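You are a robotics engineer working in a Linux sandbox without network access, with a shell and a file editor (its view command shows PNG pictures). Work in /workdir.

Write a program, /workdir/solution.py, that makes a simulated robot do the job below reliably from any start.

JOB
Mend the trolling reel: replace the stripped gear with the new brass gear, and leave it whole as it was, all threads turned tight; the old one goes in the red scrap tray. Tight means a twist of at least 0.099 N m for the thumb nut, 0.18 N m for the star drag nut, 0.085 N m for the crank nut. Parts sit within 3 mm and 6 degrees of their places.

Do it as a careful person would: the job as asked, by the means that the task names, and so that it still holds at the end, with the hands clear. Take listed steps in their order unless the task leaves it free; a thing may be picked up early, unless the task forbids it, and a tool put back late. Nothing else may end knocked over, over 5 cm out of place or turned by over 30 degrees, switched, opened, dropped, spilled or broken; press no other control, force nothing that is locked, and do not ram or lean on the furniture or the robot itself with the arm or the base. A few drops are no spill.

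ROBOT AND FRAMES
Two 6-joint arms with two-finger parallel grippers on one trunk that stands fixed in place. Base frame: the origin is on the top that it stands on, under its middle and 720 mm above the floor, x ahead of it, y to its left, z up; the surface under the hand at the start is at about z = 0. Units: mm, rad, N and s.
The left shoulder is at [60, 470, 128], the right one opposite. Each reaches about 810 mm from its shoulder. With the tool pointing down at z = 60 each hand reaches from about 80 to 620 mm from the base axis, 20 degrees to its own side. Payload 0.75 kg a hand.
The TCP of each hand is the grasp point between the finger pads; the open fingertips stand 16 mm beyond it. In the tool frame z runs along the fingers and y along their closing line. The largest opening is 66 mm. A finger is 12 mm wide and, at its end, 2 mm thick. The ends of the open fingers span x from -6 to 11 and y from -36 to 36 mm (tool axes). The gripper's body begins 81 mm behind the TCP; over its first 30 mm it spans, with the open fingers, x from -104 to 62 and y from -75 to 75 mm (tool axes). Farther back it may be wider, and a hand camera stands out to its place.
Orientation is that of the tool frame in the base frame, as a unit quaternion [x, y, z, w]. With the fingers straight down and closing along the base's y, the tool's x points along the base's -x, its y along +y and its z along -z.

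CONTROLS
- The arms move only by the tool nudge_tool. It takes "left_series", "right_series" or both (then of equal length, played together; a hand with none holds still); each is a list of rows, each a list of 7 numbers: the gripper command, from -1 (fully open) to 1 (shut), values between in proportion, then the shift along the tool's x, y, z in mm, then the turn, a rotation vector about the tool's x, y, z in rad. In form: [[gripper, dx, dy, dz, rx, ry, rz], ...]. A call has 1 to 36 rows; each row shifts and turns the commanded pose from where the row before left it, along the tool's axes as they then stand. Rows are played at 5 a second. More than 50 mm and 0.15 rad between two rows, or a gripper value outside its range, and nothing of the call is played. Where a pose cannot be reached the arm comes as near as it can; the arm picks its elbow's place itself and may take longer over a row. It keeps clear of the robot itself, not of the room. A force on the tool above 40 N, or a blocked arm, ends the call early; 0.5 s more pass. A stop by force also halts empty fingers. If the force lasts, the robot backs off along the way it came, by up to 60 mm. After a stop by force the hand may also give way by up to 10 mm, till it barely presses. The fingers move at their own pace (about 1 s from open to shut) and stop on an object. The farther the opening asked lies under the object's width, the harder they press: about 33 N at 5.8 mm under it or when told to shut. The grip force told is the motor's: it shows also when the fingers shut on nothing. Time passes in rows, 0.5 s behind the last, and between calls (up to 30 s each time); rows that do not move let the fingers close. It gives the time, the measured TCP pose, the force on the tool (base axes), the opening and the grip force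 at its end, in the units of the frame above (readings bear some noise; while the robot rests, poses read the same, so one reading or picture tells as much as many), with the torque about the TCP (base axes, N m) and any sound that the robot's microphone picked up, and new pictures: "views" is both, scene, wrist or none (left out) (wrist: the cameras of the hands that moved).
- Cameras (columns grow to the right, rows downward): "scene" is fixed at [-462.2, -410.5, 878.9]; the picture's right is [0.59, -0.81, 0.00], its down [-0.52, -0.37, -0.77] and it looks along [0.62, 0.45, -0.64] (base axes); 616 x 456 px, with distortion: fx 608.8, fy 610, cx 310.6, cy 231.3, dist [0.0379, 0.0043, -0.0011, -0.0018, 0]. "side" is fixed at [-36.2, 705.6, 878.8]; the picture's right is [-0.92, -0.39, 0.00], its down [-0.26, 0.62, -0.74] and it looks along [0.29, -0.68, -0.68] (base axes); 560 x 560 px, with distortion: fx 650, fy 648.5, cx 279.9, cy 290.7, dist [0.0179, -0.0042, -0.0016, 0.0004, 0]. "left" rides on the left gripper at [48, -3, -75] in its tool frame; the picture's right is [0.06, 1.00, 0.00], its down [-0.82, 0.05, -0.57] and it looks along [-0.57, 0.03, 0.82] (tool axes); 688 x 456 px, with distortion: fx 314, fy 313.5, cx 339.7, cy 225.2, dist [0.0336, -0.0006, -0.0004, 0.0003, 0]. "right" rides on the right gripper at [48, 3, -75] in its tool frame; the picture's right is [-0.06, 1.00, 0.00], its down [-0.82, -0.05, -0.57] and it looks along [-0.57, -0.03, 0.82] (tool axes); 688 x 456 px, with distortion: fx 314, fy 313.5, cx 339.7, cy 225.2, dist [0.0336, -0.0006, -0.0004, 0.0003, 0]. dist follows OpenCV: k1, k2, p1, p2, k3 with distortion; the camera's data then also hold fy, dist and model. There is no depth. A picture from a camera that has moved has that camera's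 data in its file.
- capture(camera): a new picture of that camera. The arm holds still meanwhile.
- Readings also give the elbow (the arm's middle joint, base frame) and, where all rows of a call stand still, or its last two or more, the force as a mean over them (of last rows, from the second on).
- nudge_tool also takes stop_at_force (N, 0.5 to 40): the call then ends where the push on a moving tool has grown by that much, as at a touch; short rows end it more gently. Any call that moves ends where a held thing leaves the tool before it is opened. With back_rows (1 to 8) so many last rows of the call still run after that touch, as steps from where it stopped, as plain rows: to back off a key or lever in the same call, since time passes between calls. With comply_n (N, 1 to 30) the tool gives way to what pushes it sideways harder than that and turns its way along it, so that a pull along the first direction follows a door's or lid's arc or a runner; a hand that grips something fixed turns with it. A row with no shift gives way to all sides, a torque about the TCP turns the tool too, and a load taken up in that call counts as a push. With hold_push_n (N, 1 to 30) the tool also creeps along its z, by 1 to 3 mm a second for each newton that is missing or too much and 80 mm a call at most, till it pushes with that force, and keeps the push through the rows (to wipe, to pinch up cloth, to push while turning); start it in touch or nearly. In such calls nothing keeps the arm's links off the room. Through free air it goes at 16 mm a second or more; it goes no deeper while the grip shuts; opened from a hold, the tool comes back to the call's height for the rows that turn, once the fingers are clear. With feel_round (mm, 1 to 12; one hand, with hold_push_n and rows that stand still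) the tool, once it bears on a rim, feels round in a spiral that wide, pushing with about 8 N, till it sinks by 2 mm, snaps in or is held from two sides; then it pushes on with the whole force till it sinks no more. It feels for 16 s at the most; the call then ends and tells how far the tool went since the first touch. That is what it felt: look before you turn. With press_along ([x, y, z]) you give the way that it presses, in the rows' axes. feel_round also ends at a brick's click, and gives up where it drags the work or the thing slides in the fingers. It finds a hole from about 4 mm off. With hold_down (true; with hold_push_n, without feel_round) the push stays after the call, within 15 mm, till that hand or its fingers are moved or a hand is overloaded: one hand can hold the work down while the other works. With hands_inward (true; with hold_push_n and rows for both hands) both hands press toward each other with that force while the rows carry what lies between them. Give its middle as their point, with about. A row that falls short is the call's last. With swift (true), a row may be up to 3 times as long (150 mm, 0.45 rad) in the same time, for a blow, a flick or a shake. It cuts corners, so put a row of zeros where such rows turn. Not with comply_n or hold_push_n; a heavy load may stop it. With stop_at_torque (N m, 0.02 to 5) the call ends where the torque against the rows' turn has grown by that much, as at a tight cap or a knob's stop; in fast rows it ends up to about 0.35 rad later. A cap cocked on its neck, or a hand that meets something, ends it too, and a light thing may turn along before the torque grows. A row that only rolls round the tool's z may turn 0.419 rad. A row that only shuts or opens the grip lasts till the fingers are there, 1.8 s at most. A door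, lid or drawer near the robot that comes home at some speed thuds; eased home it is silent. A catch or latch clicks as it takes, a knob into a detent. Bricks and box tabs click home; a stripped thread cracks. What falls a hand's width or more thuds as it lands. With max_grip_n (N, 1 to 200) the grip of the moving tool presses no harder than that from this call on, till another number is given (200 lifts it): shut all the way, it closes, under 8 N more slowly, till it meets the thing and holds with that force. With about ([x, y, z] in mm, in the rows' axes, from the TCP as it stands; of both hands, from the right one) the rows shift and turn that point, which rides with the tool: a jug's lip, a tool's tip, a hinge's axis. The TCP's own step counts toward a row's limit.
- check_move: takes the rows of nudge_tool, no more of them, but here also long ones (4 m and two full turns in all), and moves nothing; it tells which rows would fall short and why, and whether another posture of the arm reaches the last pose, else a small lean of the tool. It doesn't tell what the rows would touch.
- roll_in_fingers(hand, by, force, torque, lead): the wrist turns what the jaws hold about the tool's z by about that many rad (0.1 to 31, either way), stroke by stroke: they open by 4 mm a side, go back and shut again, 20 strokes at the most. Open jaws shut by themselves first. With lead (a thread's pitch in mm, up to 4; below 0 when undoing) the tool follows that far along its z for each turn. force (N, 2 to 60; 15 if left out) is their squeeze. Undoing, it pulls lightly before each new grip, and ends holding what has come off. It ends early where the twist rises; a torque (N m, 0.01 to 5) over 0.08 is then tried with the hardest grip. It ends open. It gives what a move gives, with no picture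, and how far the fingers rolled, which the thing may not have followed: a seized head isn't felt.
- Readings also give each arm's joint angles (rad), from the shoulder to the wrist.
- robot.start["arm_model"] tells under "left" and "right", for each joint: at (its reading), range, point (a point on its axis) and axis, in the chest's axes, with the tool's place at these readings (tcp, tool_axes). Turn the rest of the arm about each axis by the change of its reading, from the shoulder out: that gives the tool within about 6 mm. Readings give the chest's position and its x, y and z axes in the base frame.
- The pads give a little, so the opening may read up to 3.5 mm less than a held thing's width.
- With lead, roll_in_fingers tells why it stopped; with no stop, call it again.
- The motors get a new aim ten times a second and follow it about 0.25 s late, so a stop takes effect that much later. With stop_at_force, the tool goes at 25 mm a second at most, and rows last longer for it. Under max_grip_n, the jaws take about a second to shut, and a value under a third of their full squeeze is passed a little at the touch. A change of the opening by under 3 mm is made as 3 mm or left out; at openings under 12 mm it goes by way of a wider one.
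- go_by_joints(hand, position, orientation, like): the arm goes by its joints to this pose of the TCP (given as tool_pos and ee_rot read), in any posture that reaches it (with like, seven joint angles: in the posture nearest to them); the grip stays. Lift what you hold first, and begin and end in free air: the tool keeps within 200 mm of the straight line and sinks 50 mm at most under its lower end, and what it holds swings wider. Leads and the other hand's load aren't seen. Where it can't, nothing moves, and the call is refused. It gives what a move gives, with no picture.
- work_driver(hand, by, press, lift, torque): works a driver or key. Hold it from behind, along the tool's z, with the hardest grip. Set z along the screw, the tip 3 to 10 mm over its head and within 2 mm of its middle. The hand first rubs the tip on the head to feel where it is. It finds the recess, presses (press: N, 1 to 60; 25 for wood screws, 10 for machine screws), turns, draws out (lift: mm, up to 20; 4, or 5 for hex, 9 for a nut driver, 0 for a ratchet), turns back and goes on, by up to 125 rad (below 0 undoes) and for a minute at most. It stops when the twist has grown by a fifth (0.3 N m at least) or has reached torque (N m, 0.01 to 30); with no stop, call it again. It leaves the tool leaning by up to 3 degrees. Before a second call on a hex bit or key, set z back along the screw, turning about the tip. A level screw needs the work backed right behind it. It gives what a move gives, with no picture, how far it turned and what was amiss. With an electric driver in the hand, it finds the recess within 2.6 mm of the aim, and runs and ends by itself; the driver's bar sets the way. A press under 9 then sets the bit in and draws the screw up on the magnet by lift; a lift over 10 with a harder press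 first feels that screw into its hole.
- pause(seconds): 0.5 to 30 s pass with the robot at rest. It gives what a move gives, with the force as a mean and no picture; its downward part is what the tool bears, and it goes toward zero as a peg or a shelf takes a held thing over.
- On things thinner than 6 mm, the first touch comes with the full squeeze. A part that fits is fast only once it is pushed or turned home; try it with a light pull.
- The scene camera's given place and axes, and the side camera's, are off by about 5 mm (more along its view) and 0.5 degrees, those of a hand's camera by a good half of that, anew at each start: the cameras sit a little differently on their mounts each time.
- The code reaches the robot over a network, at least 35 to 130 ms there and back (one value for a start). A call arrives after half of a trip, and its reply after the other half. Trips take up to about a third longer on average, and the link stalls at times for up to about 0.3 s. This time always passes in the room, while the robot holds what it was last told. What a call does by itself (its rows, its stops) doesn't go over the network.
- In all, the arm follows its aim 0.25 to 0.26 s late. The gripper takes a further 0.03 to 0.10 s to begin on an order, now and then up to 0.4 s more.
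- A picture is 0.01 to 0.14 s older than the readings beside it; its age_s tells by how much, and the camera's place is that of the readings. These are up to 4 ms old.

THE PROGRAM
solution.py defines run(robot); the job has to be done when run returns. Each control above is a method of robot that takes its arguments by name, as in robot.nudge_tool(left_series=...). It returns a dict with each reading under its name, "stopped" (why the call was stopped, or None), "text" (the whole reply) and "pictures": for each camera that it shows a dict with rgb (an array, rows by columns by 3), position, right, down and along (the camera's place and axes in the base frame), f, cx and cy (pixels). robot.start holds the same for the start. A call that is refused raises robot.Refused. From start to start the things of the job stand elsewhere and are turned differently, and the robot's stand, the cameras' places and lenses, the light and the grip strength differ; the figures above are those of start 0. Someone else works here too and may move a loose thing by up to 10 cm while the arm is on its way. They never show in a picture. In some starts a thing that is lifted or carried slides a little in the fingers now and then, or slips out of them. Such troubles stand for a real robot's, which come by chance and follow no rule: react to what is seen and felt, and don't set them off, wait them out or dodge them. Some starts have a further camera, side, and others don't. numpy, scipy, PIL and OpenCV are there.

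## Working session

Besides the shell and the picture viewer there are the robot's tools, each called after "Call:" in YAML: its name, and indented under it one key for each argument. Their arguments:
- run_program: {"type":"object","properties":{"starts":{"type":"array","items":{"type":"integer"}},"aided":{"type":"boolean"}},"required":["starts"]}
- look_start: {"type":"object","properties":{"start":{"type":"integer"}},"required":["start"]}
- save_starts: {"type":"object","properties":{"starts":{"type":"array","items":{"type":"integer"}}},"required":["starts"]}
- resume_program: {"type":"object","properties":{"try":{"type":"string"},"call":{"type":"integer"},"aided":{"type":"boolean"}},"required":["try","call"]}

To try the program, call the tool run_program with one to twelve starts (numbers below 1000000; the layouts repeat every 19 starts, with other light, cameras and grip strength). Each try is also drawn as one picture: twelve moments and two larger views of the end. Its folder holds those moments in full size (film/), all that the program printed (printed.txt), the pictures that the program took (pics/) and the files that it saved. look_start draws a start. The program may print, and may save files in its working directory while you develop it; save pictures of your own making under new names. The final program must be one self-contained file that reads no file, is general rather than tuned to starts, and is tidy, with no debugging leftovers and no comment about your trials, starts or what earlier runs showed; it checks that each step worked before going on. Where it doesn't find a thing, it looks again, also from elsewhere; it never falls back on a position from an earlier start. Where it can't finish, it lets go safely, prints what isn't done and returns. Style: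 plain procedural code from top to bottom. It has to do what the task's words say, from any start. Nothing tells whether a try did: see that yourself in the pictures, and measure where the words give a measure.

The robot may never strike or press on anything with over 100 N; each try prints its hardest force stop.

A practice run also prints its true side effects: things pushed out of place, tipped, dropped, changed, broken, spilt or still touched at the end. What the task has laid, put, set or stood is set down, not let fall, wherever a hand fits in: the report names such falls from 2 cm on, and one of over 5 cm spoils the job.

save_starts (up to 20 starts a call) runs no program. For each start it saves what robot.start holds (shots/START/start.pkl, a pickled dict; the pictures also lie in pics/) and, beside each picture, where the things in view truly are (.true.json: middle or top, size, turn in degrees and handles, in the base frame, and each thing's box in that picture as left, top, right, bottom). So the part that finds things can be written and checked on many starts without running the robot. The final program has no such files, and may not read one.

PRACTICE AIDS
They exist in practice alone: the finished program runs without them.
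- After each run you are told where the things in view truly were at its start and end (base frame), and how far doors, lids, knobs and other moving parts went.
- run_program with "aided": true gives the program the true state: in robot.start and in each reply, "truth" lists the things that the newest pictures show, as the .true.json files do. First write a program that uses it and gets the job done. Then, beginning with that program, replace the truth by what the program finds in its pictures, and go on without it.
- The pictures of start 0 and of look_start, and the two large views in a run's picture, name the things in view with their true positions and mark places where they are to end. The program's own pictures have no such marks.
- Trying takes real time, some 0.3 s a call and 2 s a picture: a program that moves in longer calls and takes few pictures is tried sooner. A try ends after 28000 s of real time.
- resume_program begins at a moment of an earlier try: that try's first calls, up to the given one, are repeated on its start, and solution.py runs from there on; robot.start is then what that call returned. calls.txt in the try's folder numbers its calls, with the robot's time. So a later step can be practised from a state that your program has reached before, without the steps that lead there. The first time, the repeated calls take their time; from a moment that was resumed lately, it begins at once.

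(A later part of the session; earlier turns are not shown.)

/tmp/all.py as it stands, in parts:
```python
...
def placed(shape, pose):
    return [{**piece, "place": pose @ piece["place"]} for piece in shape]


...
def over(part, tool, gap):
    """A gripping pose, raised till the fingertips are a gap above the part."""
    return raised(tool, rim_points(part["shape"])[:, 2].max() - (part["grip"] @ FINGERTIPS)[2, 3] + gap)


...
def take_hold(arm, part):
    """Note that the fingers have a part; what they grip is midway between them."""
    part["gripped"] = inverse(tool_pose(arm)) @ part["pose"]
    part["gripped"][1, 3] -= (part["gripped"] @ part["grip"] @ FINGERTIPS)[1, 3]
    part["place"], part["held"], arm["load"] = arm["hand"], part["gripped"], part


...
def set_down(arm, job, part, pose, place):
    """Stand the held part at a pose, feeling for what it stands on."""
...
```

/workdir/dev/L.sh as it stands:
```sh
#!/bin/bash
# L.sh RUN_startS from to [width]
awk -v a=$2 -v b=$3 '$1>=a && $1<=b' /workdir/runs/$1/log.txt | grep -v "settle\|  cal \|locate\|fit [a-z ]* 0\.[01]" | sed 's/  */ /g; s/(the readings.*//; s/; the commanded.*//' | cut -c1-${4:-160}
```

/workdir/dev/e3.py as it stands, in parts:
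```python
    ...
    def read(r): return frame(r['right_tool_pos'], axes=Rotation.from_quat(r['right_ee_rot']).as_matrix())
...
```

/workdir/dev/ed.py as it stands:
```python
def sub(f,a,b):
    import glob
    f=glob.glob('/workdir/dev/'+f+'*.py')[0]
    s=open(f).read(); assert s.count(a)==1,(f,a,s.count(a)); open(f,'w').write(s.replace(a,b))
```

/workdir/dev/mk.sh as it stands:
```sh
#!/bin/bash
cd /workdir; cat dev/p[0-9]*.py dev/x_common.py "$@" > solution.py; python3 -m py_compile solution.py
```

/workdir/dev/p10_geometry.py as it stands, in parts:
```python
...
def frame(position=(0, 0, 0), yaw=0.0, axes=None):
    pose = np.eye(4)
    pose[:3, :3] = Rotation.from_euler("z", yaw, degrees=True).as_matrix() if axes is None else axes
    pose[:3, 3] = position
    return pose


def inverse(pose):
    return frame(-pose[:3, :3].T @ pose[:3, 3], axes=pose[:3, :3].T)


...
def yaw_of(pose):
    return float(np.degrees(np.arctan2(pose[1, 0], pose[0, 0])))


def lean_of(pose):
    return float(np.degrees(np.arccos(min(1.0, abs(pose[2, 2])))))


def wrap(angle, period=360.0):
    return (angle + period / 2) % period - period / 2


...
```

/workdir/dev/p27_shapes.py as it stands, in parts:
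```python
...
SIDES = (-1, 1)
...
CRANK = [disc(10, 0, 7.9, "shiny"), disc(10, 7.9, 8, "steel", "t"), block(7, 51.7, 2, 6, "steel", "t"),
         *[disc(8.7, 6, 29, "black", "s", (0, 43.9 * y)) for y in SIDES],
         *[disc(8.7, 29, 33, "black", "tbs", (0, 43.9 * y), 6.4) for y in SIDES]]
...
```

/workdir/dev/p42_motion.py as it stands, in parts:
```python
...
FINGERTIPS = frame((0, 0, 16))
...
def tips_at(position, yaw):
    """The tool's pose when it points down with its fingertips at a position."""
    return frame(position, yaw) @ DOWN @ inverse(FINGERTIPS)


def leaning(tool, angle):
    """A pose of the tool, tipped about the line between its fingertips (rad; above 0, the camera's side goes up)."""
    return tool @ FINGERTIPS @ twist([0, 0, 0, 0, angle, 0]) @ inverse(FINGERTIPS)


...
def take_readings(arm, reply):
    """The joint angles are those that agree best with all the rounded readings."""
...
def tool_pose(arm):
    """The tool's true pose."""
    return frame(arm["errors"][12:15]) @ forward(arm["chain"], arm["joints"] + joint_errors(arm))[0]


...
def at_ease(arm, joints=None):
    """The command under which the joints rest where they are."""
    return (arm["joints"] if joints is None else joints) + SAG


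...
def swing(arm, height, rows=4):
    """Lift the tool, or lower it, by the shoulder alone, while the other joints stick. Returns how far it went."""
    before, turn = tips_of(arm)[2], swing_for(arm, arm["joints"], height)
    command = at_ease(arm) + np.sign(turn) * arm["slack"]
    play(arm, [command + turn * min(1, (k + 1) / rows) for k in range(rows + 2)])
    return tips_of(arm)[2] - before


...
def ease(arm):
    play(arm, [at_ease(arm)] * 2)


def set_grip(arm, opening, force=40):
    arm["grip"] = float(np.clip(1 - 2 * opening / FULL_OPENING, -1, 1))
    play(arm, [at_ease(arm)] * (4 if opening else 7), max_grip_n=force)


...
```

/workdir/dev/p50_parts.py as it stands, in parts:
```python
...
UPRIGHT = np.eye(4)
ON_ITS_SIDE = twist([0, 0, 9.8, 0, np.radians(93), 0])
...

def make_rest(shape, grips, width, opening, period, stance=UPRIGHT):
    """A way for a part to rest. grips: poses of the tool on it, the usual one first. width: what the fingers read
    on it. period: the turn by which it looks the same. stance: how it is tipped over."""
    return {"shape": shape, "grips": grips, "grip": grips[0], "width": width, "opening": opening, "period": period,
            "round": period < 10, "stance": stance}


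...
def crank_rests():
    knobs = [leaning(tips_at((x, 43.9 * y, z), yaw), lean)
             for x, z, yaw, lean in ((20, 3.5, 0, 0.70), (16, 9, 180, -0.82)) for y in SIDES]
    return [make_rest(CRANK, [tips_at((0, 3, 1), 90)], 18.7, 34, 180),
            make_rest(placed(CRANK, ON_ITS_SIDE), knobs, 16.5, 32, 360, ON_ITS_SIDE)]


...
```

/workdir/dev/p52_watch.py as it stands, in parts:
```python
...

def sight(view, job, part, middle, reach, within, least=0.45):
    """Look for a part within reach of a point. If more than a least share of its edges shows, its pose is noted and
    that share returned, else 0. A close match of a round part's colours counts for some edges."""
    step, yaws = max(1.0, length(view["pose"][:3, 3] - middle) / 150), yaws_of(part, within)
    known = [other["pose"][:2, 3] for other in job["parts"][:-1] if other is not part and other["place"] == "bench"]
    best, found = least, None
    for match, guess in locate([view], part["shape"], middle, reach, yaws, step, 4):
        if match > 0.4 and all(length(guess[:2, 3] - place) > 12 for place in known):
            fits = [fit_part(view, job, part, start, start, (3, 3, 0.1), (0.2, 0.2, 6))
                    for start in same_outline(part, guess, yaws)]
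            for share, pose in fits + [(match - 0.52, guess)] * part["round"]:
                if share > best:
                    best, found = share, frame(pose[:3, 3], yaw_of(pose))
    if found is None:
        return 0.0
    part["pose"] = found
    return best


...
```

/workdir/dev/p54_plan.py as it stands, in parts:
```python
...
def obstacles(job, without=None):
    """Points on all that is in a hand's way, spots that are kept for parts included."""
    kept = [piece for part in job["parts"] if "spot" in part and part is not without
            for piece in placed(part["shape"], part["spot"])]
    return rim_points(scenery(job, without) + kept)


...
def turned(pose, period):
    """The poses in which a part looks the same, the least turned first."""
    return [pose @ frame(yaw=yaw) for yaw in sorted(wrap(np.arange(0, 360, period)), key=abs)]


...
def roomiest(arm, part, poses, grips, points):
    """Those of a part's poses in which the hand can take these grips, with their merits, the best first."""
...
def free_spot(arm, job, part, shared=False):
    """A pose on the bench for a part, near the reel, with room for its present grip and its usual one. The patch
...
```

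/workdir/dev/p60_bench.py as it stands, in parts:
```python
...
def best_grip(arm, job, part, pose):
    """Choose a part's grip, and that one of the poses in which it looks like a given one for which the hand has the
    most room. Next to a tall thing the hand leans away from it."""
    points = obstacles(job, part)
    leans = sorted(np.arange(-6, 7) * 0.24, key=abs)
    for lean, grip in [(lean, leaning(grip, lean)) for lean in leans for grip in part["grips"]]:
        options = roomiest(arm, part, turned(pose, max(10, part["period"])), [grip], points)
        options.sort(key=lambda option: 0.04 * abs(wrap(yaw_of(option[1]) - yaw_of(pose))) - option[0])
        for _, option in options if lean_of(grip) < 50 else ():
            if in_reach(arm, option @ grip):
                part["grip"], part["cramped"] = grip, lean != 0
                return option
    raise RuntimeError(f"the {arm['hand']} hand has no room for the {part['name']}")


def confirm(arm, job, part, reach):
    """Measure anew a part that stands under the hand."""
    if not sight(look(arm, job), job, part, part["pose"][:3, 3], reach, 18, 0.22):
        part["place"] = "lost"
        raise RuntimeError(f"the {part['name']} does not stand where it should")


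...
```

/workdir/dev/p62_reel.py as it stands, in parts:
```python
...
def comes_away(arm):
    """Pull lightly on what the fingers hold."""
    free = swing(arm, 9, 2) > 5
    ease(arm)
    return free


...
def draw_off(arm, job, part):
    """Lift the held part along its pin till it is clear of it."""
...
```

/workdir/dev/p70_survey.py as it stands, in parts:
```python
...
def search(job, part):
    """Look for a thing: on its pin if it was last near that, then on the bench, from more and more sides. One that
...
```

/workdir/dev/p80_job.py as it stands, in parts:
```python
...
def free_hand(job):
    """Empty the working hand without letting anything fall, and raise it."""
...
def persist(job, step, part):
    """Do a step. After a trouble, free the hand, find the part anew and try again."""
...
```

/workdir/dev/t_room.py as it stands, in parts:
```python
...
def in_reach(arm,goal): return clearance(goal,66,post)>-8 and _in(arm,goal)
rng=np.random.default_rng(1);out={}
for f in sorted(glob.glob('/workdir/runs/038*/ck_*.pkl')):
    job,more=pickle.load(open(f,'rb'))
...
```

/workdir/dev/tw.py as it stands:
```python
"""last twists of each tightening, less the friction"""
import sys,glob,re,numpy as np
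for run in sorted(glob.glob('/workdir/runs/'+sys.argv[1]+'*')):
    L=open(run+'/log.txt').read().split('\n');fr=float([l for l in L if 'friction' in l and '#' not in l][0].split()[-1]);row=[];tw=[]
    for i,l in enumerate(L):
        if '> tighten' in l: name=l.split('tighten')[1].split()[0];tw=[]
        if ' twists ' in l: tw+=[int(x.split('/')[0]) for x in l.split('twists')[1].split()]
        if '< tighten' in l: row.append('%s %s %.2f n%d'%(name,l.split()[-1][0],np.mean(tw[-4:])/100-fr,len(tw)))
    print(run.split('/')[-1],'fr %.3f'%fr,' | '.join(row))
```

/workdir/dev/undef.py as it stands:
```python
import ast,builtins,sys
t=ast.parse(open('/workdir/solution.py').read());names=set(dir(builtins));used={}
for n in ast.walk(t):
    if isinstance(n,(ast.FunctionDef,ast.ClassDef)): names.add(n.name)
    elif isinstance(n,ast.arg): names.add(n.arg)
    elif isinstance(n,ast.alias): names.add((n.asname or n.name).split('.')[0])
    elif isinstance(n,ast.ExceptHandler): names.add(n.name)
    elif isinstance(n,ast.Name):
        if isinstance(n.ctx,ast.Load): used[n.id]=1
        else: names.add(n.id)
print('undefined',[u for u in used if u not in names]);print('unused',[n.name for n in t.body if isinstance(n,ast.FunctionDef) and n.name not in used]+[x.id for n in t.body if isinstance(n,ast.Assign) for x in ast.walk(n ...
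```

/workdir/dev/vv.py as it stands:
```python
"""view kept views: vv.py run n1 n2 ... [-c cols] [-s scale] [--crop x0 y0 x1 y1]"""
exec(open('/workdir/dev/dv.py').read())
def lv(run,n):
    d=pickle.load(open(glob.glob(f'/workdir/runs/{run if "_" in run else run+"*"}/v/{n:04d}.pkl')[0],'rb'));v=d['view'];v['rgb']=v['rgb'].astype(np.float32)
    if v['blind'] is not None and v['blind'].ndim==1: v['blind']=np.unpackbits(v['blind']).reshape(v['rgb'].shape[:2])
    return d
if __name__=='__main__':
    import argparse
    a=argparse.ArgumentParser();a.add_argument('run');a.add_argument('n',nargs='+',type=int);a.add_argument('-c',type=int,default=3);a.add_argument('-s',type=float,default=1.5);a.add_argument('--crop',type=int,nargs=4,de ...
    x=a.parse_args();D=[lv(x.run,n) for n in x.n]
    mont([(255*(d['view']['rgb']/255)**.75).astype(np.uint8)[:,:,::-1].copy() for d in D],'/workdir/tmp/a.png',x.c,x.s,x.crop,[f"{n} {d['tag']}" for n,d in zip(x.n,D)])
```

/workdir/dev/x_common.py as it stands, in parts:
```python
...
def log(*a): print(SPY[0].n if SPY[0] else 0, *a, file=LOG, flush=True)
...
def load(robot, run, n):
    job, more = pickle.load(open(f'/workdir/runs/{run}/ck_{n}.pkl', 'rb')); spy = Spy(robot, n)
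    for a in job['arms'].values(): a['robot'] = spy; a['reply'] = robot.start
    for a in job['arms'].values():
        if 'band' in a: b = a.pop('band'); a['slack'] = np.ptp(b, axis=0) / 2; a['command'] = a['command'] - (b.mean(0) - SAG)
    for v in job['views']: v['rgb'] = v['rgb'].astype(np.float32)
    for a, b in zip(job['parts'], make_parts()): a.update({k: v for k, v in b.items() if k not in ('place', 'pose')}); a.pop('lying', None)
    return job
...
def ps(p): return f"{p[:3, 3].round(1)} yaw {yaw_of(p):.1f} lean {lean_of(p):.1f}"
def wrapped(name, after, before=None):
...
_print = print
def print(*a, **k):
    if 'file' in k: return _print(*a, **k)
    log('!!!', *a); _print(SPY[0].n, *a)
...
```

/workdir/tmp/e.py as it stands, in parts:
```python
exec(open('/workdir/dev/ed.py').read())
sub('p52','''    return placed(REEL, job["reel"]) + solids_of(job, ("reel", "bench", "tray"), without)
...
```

```bash
cd /workdir; python3 - <<'E'
exec(open('/workdir/dev/ed.py').read())
sub('p62', '''    """Pull lightly on what the fingers hold."""
    free = swing(arm, 9, 2) > 5
    ease(arm)
    return free
''', '''    """Pull lightly on what the fingers hold, and once more if it gives a little."""
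    rise = swing(arm, 9, 2)
    if 1.5 < rise <= 5:
        rise += swing(arm, 9, 2)
    ease(arm)
    return rise > 5
''')
E
sed -i "s#runs/038\*/ck#runs/051*/ck#" dev/t_room.py; time python3 dev/t_room.py 6 v | tail -50
```

```text
new gear 1 [  38. -170.] 92 reel [ 102. -112.] leaflet -315.0
new gear 1 [  34. -151.] -85 reel [ 102. -112.] leaflet -317.0
new gear 1 [ 28. -74.] -87 reel [ 102. -112.] leaflet -321.0
new gear 1 [-21. -88.] 90 reel [ 102. -112.] leaflet -370.0
crank 0 [  41. -218.] -168 reel [ 102. -112.] leaflet -314.0
new gear 1 [ 131. -107.] -101 reel [106. -12.] leaflet -209.0
new gear 1 [ 169. -105.] -124 reel [106. -12.] leaflet -172.0
new gear 1 [ 179. -157.] -99 reel [106. -12.] leaflet -171.0
crank 1 [  16. -117.] 107 reel [106. -12.] leaflet -325.0
new gear 1 [-12. -78.] -73 reel [  94. -116.] leaflet -384.0
new gear 1 [ 153. -121.] 72 reel [102. -20.] leaflet -180.0
new gear 0 [ 52. -65.] 75 reel [114.  -8.] leaflet -168.0
new gear 1 [ 95. -90.] -87 reel [114.  -8.] leaflet -125.0
new gear 1 [-30. -75.] -4 reel [114.  -8.] leaflet -250.0
new gear 1 [ 27. -60.] -84 reel [114.  -8.] leaflet -193.0
new gear 1 [ 53. -45.] 134 reel [114.  -8.] leaflet -167.0
new gear 1 [ 215. -186.] -70 reel [ 110. -112.] leaflet -101.0
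new gear 1 [ 290. -238.] 137 reel [ 110. -112.] leaflet -18.0
crank 0 [ 251. -118.] -124 reel [ 110. -112.] leaflet -77.0
crank 0 [240. -73.] 46 reel [ 110. -112.] leaflet -95.0
crank 0 [ 257. -148.] 114 reel [ 110. -112.] leaflet -65.0
new gear 1 [ -13. -125.] 100 reel [ 102. -116.] leaflet -343.0
crank 0 [ 259. -131.] -133 reel [ 102. -116.] leaflet -71.0
crank 0 [ 239. -102.] 56 reel [ 102. -116.] leaflet -91.0
crank 0 [ 212. -180.] -19 reel [ 102. -116.] leaflet -118.0
crank 0 [ 250. -143.] 69 reel [ 102. -116.] leaflet -80.0
new gear 1 [191. -39.] 34 reel [ 102. -104.] leaflet 101.0
('new gear', 0) 216 plain 0.91 lean 0.09 after clearing 0.00 none 0.00
('new gear', 1) 216 plain 0.18 lean 0.70 after clearing 0.05 none 0.08
('new gear', 2) 216 plain 0.79 lean 0.21 after clearing 0.00 none 0.00
('side cover', 0) 72 plain 1.00 lean 0.00 after clearing 0.00 none 0.00
('thumb nut', 0) 144 plain 0.91 lean 0.09 after clearing 0.00 none 0.00
('star drag nut', 0) 72 plain 0.97 lean 0.03 after clearing 0.00 none 0.00
('crank', 0) 216 plain 0.88 lean 0.08 after clearing 0.00 none 0.04
('crank', 1) 216 plain 0.62 lean 0.38 after clearing 0.00 none 0.00
('crank nut', 0) 72 plain 0.94 lean 0.06 after clearing 0.00 none 0.00
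real	0m43.715s
user	0m43.002s
sys	0m0.686s
```

```bash
cd /workdir; python3 - <<'E'
exec(open('/workdir/dev/ed.py').read())
sub('p50', '''def make_rest(shape, grips, width, opening, period, stance=UPRIGHT):
    """A way for a part to rest. grips: poses of the tool on it, the usual one first. width: what the fingers read
    on it. period: the turn by which it looks the same. stance: how it is tipped over."""
    return {"shape": shape, "grips": grips, "grip": grips[0], "width": width, "opening": opening, "period": period,
            "round": period < 10, "stance": stance}
''', '''def make_rest(shape, grips, width, opening, period, stance=UPRIGHT, makeshifts=()):
    """A way for a part to rest. grips: poses of the tool on it, the usual one first. width: what the fingers read
    on it. period: the turn by which it looks the same. stance: how it is tipped over. makeshifts: grips that only
    serve to take it out of a tight place."""
    return {"shape": shape, "grips": grips, "grip": grips[0], "width": width, "opening": opening, "period": period,
            "round": period < 10, "stance": stance, "makeshifts": makeshifts}
''')
sub('p50', '''    knobs = [leaning(tips_at((x, 43.9 * y, z), yaw), lean)
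             for x, z, yaw, lean in ((20, 3.5, 0, 0.70), (16, 9, 180, -0.82)) for y in SIDES]
    return [make_rest(CRANK, [tips_at((0, 3, 1), 90)], 18.7, 34, 180),
            make_rest(placed(CRANK, ON_ITS_SIDE), knobs, 16.5, 32, 360, ON_ITS_SIDE)]
''', '''    standing_knob = [frame((0, 43.9, 0), yaw) @ tips_at((2, 0, 14), 0) for yaw in range(0, 360, 30)]
    lying_knobs = [leaning(tips_at((x, 43.9 * y, z), yaw), lean)
                   for x, z, yaw, lean in ((20, 3.5, 0, 0.70), (16, 9, 180, -0.82)) for y in SIDES]
    return [make_rest(CRANK, [tips_at((0, 3, 1), 90)], 17.7, 34, 180, makeshifts=standing_knob),
            make_rest(placed(CRANK, ON_ITS_SIDE), lying_knobs, 16.5, 32, 360, ON_ITS_SIDE)]
''')
sub('p60', '''    most room. Next to a tall thing the hand leans away from it."""
    points = obstacles(job, part)
    leans = sorted(np.arange(-6, 7) * 0.24, key=abs)
    for lean, grip in [(lean, leaning(grip, lean)) for lean in leans for grip in part["grips"]]:
        options = roomiest(arm, part, turned(pose, max(10, part["period"])), [grip], points)
        options.sort(key=lambda option: 0.04 * abs(wrap(yaw_of(option[1]) - yaw_of(pose))) - option[0])
        for _, option in options if lean_of(grip) < 50 else ():
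            if in_reach(arm, option @ grip):
                part["grip"], part["cramped"] = grip, lean != 0
                return option
''', '''    most room. Next to a tall thing the hand leans away from it, or takes a makeshift grip."""
    points, poses = obstacles(job, part), turned(pose, max(10, part["period"]))
    leans = sorted(np.arange(-6, 7) * 0.24, key=abs)
    choices = ([[leaning(grip, lean)] for lean in leans for grip in part["grips"]]
               + [[leaning(grip, lean) for grip in part["makeshifts"]] for lean in leans])
    for rank, grips in enumerate(choices):
        options = [(merit - 0.04 * abs(wrap(yaw_of(option) - yaw_of(pose))), option, grip) for grip in grips
                   for merit, option in roomiest(arm, part, poses, [grip], points) if lean_of(grip) < 50]
        for _, option, grip in sorted(options, key=lambda option: -option[0]):
            if in_reach(arm, option @ grip):
                part["grip"], part["cramped"] = grip, rank >= len(part["grips"])
                return option
''')
E
grep -n '"width"\]' dev/p[0-9]*.py | cut -c1-150; python3 dev/t_room.py 6 | grep "crank'"
cat > dev/e26.py <<'E'
wrapped('best_grip', lambda r, n, arm, job, part, pose: log('   best_grip', n, ps(r), 'lean %.0f' % lean_of(part['grip']), part['cramped'], (part['grip'] @ FINGERTIPS)[:3, 3]))
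def resumed(robot, run, ck, n):
    job = load(robot, run, ck); SPY[0].n = n; arm = job['arm'] = job['arms']['right']
    for a in job['arms'].values(): take_readings(a, robot.start); a['command'] = at_ease(a); a['grip'] = 1 - 2 * a['width'] / 66
    return job, arm
def run(robot):
    job, arm = resumed(robot, '051_start1018', 787, 796)
    part = job['parts'][1]; part['place'] = 'lost'
    persist(job, refit, part); free_hand(job)
E
dev/mk.sh dev/e26.py
```

```text
dev/p42_motion.py:99:        if arm["load"] and arm["width"] < arm["load"]["width"] / 2:
dev/p44_look.py:14:    view["blind"] = finger_mask(view, arm["mount"], arm["width"])
dev/p60_bench.py:13:    if abs(arm["width"] - part["width"]) > 2.5:
dev/p60_bench.py:92:    part.update(rest, grip=inverse(tip) @ part["grip"], held=held, gripped=held, width=part["width"])
dev/p70_survey.py:57:        arm["mount"] = find_mount(view, forward(arm["chain"], arm["joints"])[0], arm["width"])
dev/p80_job.py:85:    set_grip(arm, min(FULL_OPENING, max(arm["width"] + 10, 25)))
('crank', 0) 216 plain 0.88 lean 0.12 after clearing 0.00 none 0.00
('crank', 1) 216 plain 0.62 lean 0.38 after clearing 0.00 none 0.00
```

Call:
resume_program:
  try: "051_start1018"
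  call: 796
  aided: true

```text
start 1018: the program crashed; ended at 2032 s after 161 calls; force stops 0; side effects: none; picture: runs/052_start1018/film.png
truly, at the start (base frame, mm): new brass gear middle [228.0, -207.0, 8.0], turned -160.0 degrees; reel side cover middle [125.0, -110.0, 100.0], turned -90.0 degrees; reel crank middle [105.0, -110.0, 154.0], turned -90.0 degrees; thumb nut middle [133.0, -79.0, 113.0], turned -90.0 degrees; thumb nut middle [133.0, -141.0, 113.0], turned -90.0 degrees; star drag nut middle [105.0, -112.0, 123.0], turned -90.0 degrees; crank nut middle [105.0, -110.0, 153.0], turned -90.0 degrees; red scrap tray top [136.0, 54.0, 4.0], turned -93.0 degrees; rod handle leaflet middle [444.0, 630.0, 133.0], turned -90.0 degrees; reel leaflet middle [420.0, -155.0, 133.0], turned -100.0 degrees; reel seat middle [176.0, 765.0, 36.0], turned -74.0 degrees
truly, at the end (base frame, mm): new brass gear middle [105.0, -110.0, 92.0], turned -156.0 degrees; reel side cover middle [125.0, -110.0, 100.0], turned -89.0 degrees; reel crank middle [315.0, -12.0, 17.0], turned -90.0 degrees; thumb nut middle [133.0, -79.0, 113.0], turned 91.0 degrees; thumb nut middle [133.0, -141.0, 113.0], turned 71.0 degrees; star drag nut middle [107.0, -108.0, 123.0], turned 46.0 degrees; crank nut middle [238.0, -373.0, 8.0], turned 120.0 degrees; stripped gear middle [138.0, 54.0, 12.0], turned -93.0 degrees; red scrap tray top [136.0, 54.0, 4.0], turned -93.0 degrees; red scrap tray middle [136.0, 54.0, 13.0], turned -93.0 degrees; reel leaflet middle [420.0, -155.0, 133.0], turned -100.0 degrees; rod handle leaflet middle [444.0, 630.0, 133.0], turned -90.0 degrees
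815 Trouble: the crank does not stand where it should.
837 Trouble: the crank does not stand where it should.
857 Trouble: the crank does not stand where it should.
875 Trouble: the crank does not stand where it should.
896 Trouble: the crank does not stand where it should.
917 Trouble: the crank does not stand where it should.
939 Trouble: the crank does not stand where it should.
957 Trouble: the crank does not stand where it should.
Traceback (most recent call last):
  File "solution.py", line 1814, in run
    persist(job, refit, part); free_hand(job)
    ~~~~~~~^^^^^^^^^^^^^^^^^^
  File "solution.py", line 1765, in g
    r = f(*a, **k); after(r, SPY[0].n - n, *a, **k); return r
  File "solution.py", line 1694, in persist
    raise RuntimeError(f"giving up on the {part['name']}")
RuntimeError: giving up on the crank
```

```bash
cd /workdir; awk '$1>=800 && $1<=816' runs/052_start1018/log.txt | grep -v settle | sed 's/  */ /g' | cut -c1-170 | tail -12; ls runs/052_start1018/v | head -5; python3 dev/vv.py 052_start1018 $(ls runs/052_start1018/v | sed 's/.pkl//; s/^0//' | sed -n 3,4p) -c 2 -s 1 --crop 0 0 688 456
```

```text
804 locate [(0.71, [319.0, -15.0], 0), (-1.0, [294.0, -40.0], -90)]
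804 fit crank 0.61 114 [319.2 -15. -0.1] yaw 0.3 lean 0.3 by [-0.3 -0.2 -0.1] T [315.0, -12.0] z0.0 yaw -90.0 tilt 0
804 locate [(0.51, [310.0, -15.0], 0), (-1.0, [294.0, -40.0], -180)]
804 fit crank 0.18 18 [311.4 -11.2 0. ] yaw -7.3 lean 0.0 by [1.6 3.6 0. ] T [315.0, -12.0] z0.0 yaw -90.0 tilt 0
804 < search 8 bench [319.2 -15. -0.1] yaw 0.3 lean 0.0
804 > pick_up crank right
805 best_grip 1 [319.2 -15. -0.1] yaw 0.3 lean 0.0 lean 0 True [ 0. 45.9 14. ]
810 locate [(0.41, [320.0, -17.0], 0), (-1.0, [304.0, -30.0], -18)]
810 fit crank 0.87 109 [319.9 -14.7 -0.1] yaw 0.1 lean 0.0 by [ 0.2 1.9 -0. ] T [315.0, -12.0] z0.0 yaw -90.0 tilt 0
815 locate [(0.38, [320.0, -15.0], 0), (-1.0, [312.0, -23.0], -18)]
815 !!! Trouble: the crank does not stand where it should.
815 > free_hand
0800.pkl
0804.pkl
0810.pkl
0815.pkl
0823.pkl
```

View /workdir/tmp/a.png

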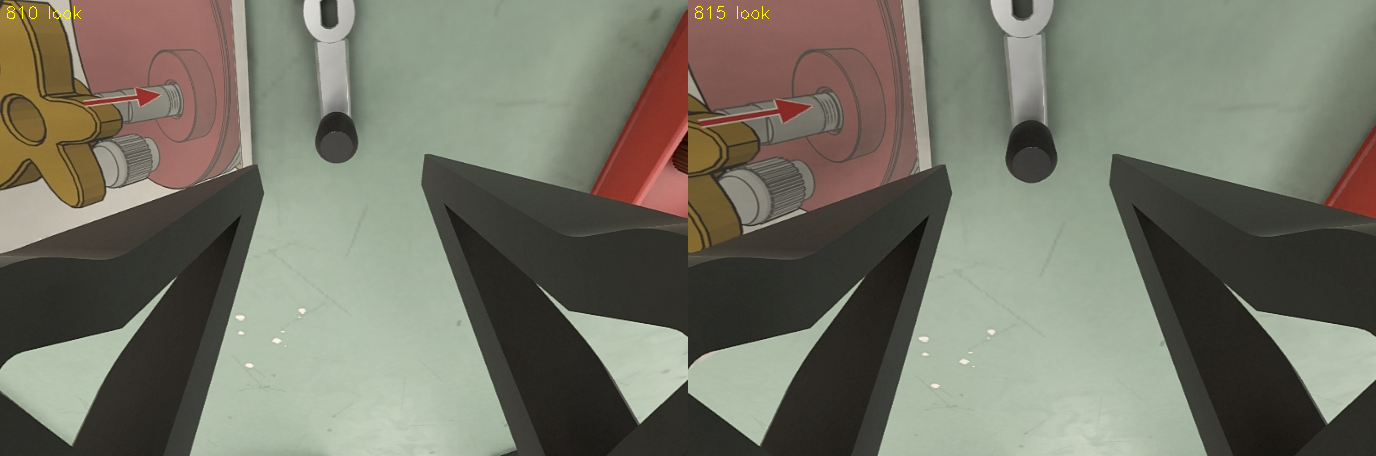

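```bash
cd /workdir; for f in runs/0{38,43,46,51}*/log.txt; do grep -B4 "does not stand" $f | awk '/locate/{l=$0} /does not stand/{split(l,a,"[(,]"); printf "%s:%s ", $5, a[2]; l=""}'; done; echo; python3 - <<'E'
import glob,re,collections,numpy as np
M=collections.defaultdict(list)
for f in glob.glob('/workdir/runs/051*/log.txt'):
    L=open(f).read().split('\n');ph=None
    for i,l in enumerate(L):
        m=re.search(r'> (\w+) ?(.*?)( right| left)?$',l)
        if m: ph=(m[1],m[2])
        m=re.search(r'locate \[\(([\d.]+)',l)
        if m and ph and ph[0] in('pick_up','set_down') and '!!!' not in L[i+1]: M[ph[1]].append(float(m[1]))
for k,v in M.items(): print(k,len(v),np.sort(v)[:5])
E
```

```text
new:0.0 star:0.0 thumb:0.84 side:0.23 scrap:0.68 scrap:0.69 thumb:0.02 star:0.0 thumb:0.04 new:0.0 new:0.0 thumb:0.02 crank:0.02 old:0.0 crank:0.02 
crank nut 32 [0.83 0.83 0.85 0.85 0.85]
crank 35 [0.55 0.57 0.61 0.62 0.62]
star drag nut 34 [0.86 0.86 0.87 0.87 0.87]
thumb nut 70 [0.81 0.82 0.83 0.83 0.83]
side cover 58 [0.47 0.47 0.48 0.48 0.48]
old gear 36 [0.79 0.8  0.81 0.81 0.82]
new gear 24 [0.8  0.82 0.82 0.83 0.84]
```

```bash
cd /workdir; python3 - <<'E'
exec(open('/workdir/dev/ed.py').read())
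sub('p52', '''def sight(view, job, part, middle, reach, within, least=0.45):
    """Look for a part within reach of a point. If more than a least share of its edges shows, its pose is noted and
    that share returned, else 0. A close match of a round part's colours counts for some edges."""''',
'''def sight(view, job, part, middle, reach, within, edges=0.45, colours=0.4):
    """Look for a part within reach of a point. If more than these shares of its edges and colours show, its pose is
    noted and the first share returned, else 0. A close match of a round part's colours counts for some edges."""''')
sub('p52', 'best, found = least, None', 'best, found = edges, None')
sub('p52', 'if match > 0.4 and all(', 'if match > colours and all(')
sub('p60', 'reach, 18, 0.22)', 'reach, 18, 0.22, 0.3)')
E
sed -i 's/    persist(job, refit, part); free_hand(job)/    try: persist(job, refit, part)\n    except RuntimeError as e: print(e)\n    free_hand(job)/' dev/e26.py; dev/mk.sh dev/e26.py
```

```text
(no output)
```

Call:
resume_program:
  try: "051_start1018"
  call: 796
  aided: true

```text
start 1018: the program ran to its end; ended at 1892 s after 86 calls; force stops 0; side effects: none; picture: runs/053_start1018/film.png
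truly, at the start (base frame, mm): new brass gear middle [228.0, -207.0, 8.0], turned -160.0 degrees; reel side cover middle [125.0, -110.0, 100.0], turned -90.0 degrees; reel crank middle [105.0, -110.0, 154.0], turned -90.0 degrees; thumb nut middle [133.0, -79.0, 113.0], turned -90.0 degrees; thumb nut middle [133.0, -141.0, 113.0], turned -90.0 degrees; star drag nut middle [105.0, -112.0, 123.0], turned -90.0 degrees; crank nut middle [105.0, -110.0, 153.0], turned -90.0 degrees; red scrap tray top [136.0, 54.0, 4.0], turned -93.0 degrees; rod handle leaflet middle [444.0, 630.0, 133.0], turned -90.0 degrees; reel leaflet middle [420.0, -155.0, 133.0], turned -100.0 degrees; reel seat middle [176.0, 765.0, 36.0], turned -74.0 degrees
truly, at the end (base frame, mm): reel side cover middle [125.0, -110.0, 100.0], turned -89.0 degrees; reel crank middle [105.0, -110.0, 154.0], turned -90.0 degrees; thumb nut middle [133.0, -79.0, 113.0], turned 91.0 degrees; thumb nut middle [133.0, -141.0, 113.0], turned 71.0 degrees; star drag nut middle [107.0, -108.0, 123.0], turned 46.0 degrees; crank nut middle [238.0, -373.0, 8.0], turned 120.0 degrees; stripped gear middle [138.0, 54.0, 12.0], turned -93.0 degrees; red scrap tray top [136.0, 54.0, 4.0], turned -93.0 degrees; red scrap tray middle [136.0, 54.0, 13.0], turned -93.0 degrees; reel leaflet middle [420.0, -155.0, 133.0], turned -100.0 degrees; rod handle leaflet middle [444.0, 630.0, 133.0], turned -90.0 degrees
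```

```bash
cd /workdir; dev/L.sh 053_start1018 804 852 150 | cut -c1-150 | grep -v "fit crank 0.[0-4]" | head -32
```

```text
804 fit crank 0.65 122 [319.2 -14.7 -0. ] yaw 0.2 lean 0.3 by [-0.3 0. -0. ] T [315.0, -12.0] z0.0 yaw -90.0 tilt 0
804 < search 8 bench [319.2 -14.7 -0. ] yaw 0.2 lean 0.0
804 > pick_up crank right
805 best_grip 1 [319.2 -14.7 -0. ] yaw 0.2 lean 0.0 lean 0 True [ 0. 45.9 14. ]
810 fit crank 0.87 109 [319.9 -14.8 -0. ] yaw 0.2 lean 0.0 by [ 0.1 -0.7 -0. ] T [315.0, -12.0] z0.0 yaw -90.0 tilt 0
812 fit crank 0.86 127 [319.9 -14.9 -0.1] yaw 0.1 lean 0.1 by [ 0. -0. -0.] T [315.0, -12.0] z0.0 yaw -90.0 tilt 0
821 grip t 1776.0 tip [319.1 31.2 15. ] yaw 89.9 lean 0.2 w 16.2 33.1 F [-0.5, -0.8, -0.3] Tz -0.05 q6 -0.47
822 < pick_up 18 None
824 spot [ 45. -255. 0.] yaw 30.0 lean 0.0
824 > set_down crank right
828 fit crank 0.92 139 [ 45.6 -255.1 45.7] yaw 30.2 lean 0.5 by [0.4 0. 0.6] T [40.0, -253.0] z44.0 yaw -60.0 tilt 0
828 held True [46.2 -0.6 14.5] [ 0.1 0.3 -0.6] moved [ 0.3 -0.2 0.6 -0.3 0. 0.3] w 16.2
830 push to 15.7 t 1799.7 tip [ 21.7 -214.7 16.3] yaw 119.3 lean 0.6 w 16.2 33.1 F [0.5, -2.1, -3.0] Tz 0.06 q6 -0.34
831 push to 13.9 t 1801.3 tip [ 20.9 -214.6 14.4] yaw 119.6 lean 0.5 w 16.2 33.2 F [-0.7, -1.7, -6.1] Tz 0.05 q6 -0.34
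832 push to 12.1 t 1803.2 tip [ 20.6 -213.9 13.8] yaw 119.2 lean 0.7 w 16.2 32.9 F [0.5, 3.2, -2.3] Tz 0.06 q6 -0.33
836 fit crank 0.90 112 [ 44. -254.2 -1. ] yaw 30.0 lean 0.1 by [-0.4 1.6 0. ] T [39.0, -253.0] z0.0 yaw -60.0 tilt 0
836 < set_down 12 None
836 > search crank
841 fit crank 0.87 72 [ 44. -254.5 -0. ] yaw 30.2 lean 0.1 by [-0.1 -0.5 -0. ] T [39.0, -253.0] z0.0 yaw -60.0 tilt 0
844 fit crank 0.73 121 [ 43.9 -254.6 0. ] yaw 30.0 lean 0.1 by [-0.2 1. 0. ] T [39.0, -253.0] z0.0 yaw -60.0 tilt 0
844 < search 8 bench [ 43.9 -254.6 0. ] yaw 30.0 lean 0.0
844 > pick_up crank right
845 best_grip 1 [ 43.9 -254.6 0. ] yaw 30.0 lean 0.0 lean 0 False [0. 3. 1.]
850 fit crank 0.80 147 [ 44. -254.3 0. ] yaw 30.0 lean 0.1 by [ 0.2 0.3 -0. ] T [39.0, -253.0] z0.0 yaw -60.0 tilt 0
852 fit crank 0.85 198 [ 43.8 -254.4 0. ] yaw 30.0 lean 0.1 by [-0.1 -0.1 -0. ] T [39.0, -253.0] z0.0 yaw -60.0 tilt 0
```

```bash
cd /workdir; grep CHECKPOINT runs/051_start1019/log.txt | sed -n 5p; CK=$(grep CHECKPOINT runs/051_start1019/log.txt | sed -n 5p | cut -d' ' -f1); cat > dev/e27.py <<E
def resumed(robot, run, ck, n):
    job = load(robot, run, ck); SPY[0].n = n; arm = job['arm'] = job['arms']['right']
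    for a in job['arms'].values(): take_readings(a, robot.start); a['command'] = at_ease(a); a['grip'] = 1 - 2 * a['width'] / 66
    return job, arm
def run(robot):
    job, arm = resumed(robot, '051_start1019', $CK, 377)
    part = job['parts'][4]; arm['grip'] = 1.0
    part['pose'] = tool_pose(arm) @ inverse(part['grip'])
    take_hold(arm, part); _print(comes_away(arm))
    set_grip(arm, 0); draw_off(arm, job, part); set_down(arm, job, part, free_spot(arm, job, part), 'bench'); free_hand(job)
E
dev/mk.sh dev/e27.py
```

```text
318 CHECKPOINT park thumb nut t 631.7 01:52
```

Call:
resume_program:
  try: "051_start1019"
  call: 377
  aided: true

```text
start 1019: the program ran to its end; ended at 805 s after 22 calls; force stops 0; side effects: none; picture: runs/054_start1019/film.png
truly, at the start (base frame, mm): new brass gear middle [19.0, -171.0, 8.0], turned -33.0 degrees; reel side cover middle [125.0, -110.0, 100.0], turned -90.0 degrees; reel crank middle [105.0, -110.0, 154.0], turned -90.0 degrees; thumb nut middle [133.0, -79.0, 113.0], turned -90.0 degrees; thumb nut middle [133.0, -141.0, 113.0], turned -90.0 degrees; star drag nut middle [105.0, -112.0, 123.0], turned -90.0 degrees; crank nut middle [105.0, -110.0, 153.0], turned -90.0 degrees; red scrap tray top [112.0, 102.0, 4.0], turned -89.0 degrees; rod handle leaflet middle [444.0, 630.0, 133.0], turned -90.0 degrees; reel leaflet middle [433.0, -137.0, 133.0], turned -88.0 degrees; reel seat middle [176.0, 765.0, 36.0], turned -74.0 degrees; blue trim ring middle [40.0, 633.0, 4.0], turned -121.0 degrees
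truly, at the end (base frame, mm): new brass gear middle [19.0, -171.0, 8.0], turned -33.0 degrees; reel side cover middle [125.0, -110.0, 100.0], turned -90.0 degrees; reel crank middle [274.0, -99.0, 17.0], turned -90.0 degrees; thumb nut middle [275.0, -444.0, 9.0], turned 171.0 degrees; thumb nut middle [139.0, -249.0, 9.0], turned -180.0 degrees; star drag nut middle [61.0, -248.0, 7.0], turned 180.0 degrees; crank nut middle [244.0, -370.0, 8.0], turned 173.0 degrees; red scrap tray top [112.0, 102.0, 4.0], turned -89.0 degrees; rod handle leaflet middle [444.0, 630.0, 133.0], turned -90.0 degrees; reel leaflet middle [433.0, -137.0, 133.0], turned -88.0 degrees
True
```

```bash
cd /workdir; dev/L.sh 054_start1019 377 386 140 | head -8; dev/L.sh 051_start1016 385 425 130 | grep "grip\|push\|!!!\|search\|#" | head -14; python3 dev/tw.py 051 | sed 's/ T / /g; s/thumb/th/g; s/051_start//' | cut -c1-110
```

```text
378 swing 9.0 -> 3.4 t 759.4 tip [129.8 -84.3 119.2] yaw -117.9 lean 0.7 w 14.8 19.4 F [0.9, 6.7, -4.5] Tz 0.0 q6 -2.92
379 swing 9.0 -> 4.1 t 760.8 tip [130.2 -83.7 123.4] yaw -117.5 lean 1.4 w 14.8 19.5 F [2.8, 9.2, -4.2] Tz -0.01 q6 -2.93
381 grip t 763.8 tip [130.3 -83.6 123.3] yaw -117.1 lean 1.4 w 14.7 33.0 F [-0.3, 1.0, 2.7] Tz -0.02 q6 -2.93
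382 push to 129.5 t 765.6 tip [131.1 -84.3 127.8] yaw -116.8 lean 0.2 w 14.7 33.6 F [0.4, -5.2, -2.6] Tz -0.03 q6 -2.94
383 spot [ 270. -450. 0.] yaw 0.0 lean 0.0
383 > set_down thumb nut right
392 grip t 765.5 tip [114.1 -4.4 106.7] yaw 90.1 lean 0.3 w 29.2 33.1 F [1.8, 11.0, 2.8] Tz -0.01 q6 -0.10
393 # nudge_tool stopped in row 7 (right hand): the held thing left the tool
393 !!! Trouble: the side cover has slipped out of the fingers.
396 > search side cover
399 < search 3 reel [114. -8. 84.3] yaw 0.7 lean 0.0
412 grip t 803.4 tip [114.3 -5.2 106.3] yaw 90.9 lean 0.1 w 29.2 32.8 F [1.4, 7.2, 0.6] Tz -0.02 q6 -0.12
413 push to 126.3 t 806.0 tip [114.4 -5.2 126.2] yaw 90.7 lean 0.2 w 29.2 33.5 F [0.9, 4.7, -1.6] Tz -0.04 q6 -0.11
414 push to 146.2 t 808.5 tip [114.5 -4.8 145.4] yaw 90.8 lean 0.1 w 29.2 32.8 F [0.8, 5.5, -0.8] Tz -0.01 q6 -0.11
415 push to 165.4 t 811.1 tip [114.5 -4.8 166. ] yaw 90.7 lean 0.1 w 29.2 32.6 F [1.7, 10.7, 2.9] Tz -0.01 q6 -0.11
416 push to 186.0 t 813.7 tip [113.8 -5.3 185.7] yaw 90.8 lean 0.0 w 29.2 32.7 F [0.6, 5.6, 1.2] Tz 0.01 q6 -0.11
422 push to 23.3 t 827.2 tip [ 104.2 -162.5 23.3] yaw 89.7 lean 0.1 w 29.2 33.3 F [-1.8, -3.1, -4.4] Tz 0.08 q6 -0.12
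423 push to 21.1 t 828.7 tip [ 104.8 -160.4 22.5] yaw 89.2 lean 0.3 w 29.2 33.2 F [0.4, -1.6, -3.3] Tz -0.13 q6 -0.11
1010 fr 0.041 th 0.17 n4 | th 0.17 n6 | star 0.27 n5 | crank 0.25 n4
1011 fr 0.040 th 0.21 n4 | th 0.17 n19 | star 0.25 n4 | crank 0.16 n4
1012 fr 0.028 th 0.23 n4 | th 0.18 n4 | star 0.25 n5 | crank 0.15 n4
1013 fr 0.035 th 0.23 n4 | th 0.17 n6 | star 0.29 n4 | crank 0.16 n4
1014 fr 0.029 th 0.20 n4 | th 0.19 n4 | star 0.26 n6 | crank 0.15 n5
1015 fr 0.037 th 0.18 n17 | th 0.21 n16 | star 0.29 n4 | crank 0.17 n4
1016 fr 0.033 th 0.16 n8 | th 0.16 n19 | star 0.27 n4 | crank 0.15 n8
1017 fr 0.033 th 0.18 n4 | th 0.17 n21 | star 0.26 n6 | crank 0.19 n4
1018 fr 0.037 th 0.21 n4 | th 0.19 n4 | star 0.25 n4
1019 fr 0.040 
1020 fr 0.046 th 0.16 n23 | th 0.21 n4 | star 0.25 n5 | crank 0.17 n24
1021 fr 0.027 th 0.22 n4 | th 0.16 n17 | star 0.26 n4 | crank 0.15 n4
```

```bash
cd /workdir; python3 - <<'E'
exec(open('/workdir/dev/ed.py').read())
sub('p62', '''    """Pull lightly on what the fingers hold, and once more if it gives a little."""
    rise = swing(arm, 9, 2)
    if 1.5 < rise <= 5:
        rise += swing(arm, 9, 2)
    ease(arm)
    return rise > 5
''', '''    """Pull lightly on what the fingers hold, and again as long as it gives a little. True if it is free."""
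    rises = [swing(arm, 9, 2)]
    while rises[-1] > 1.2 and sum(rises) <= 5:
        rises.append(swing(arm, 9, 2))
    ease(arm)
    return sum(rises) > 5
''')
E
mkdir -p dev/old/v11; cp dev/p[0-9]*.py dev/old/v11/; cat dev/p[0-9]*.py > dev/old/v11/solution.py; awk 'length>120' dev/old/v11/solution.py; python3 dev/undef.py | tail -3; dev/mk.sh
```

```text
undefined []
unused ['snap']
```

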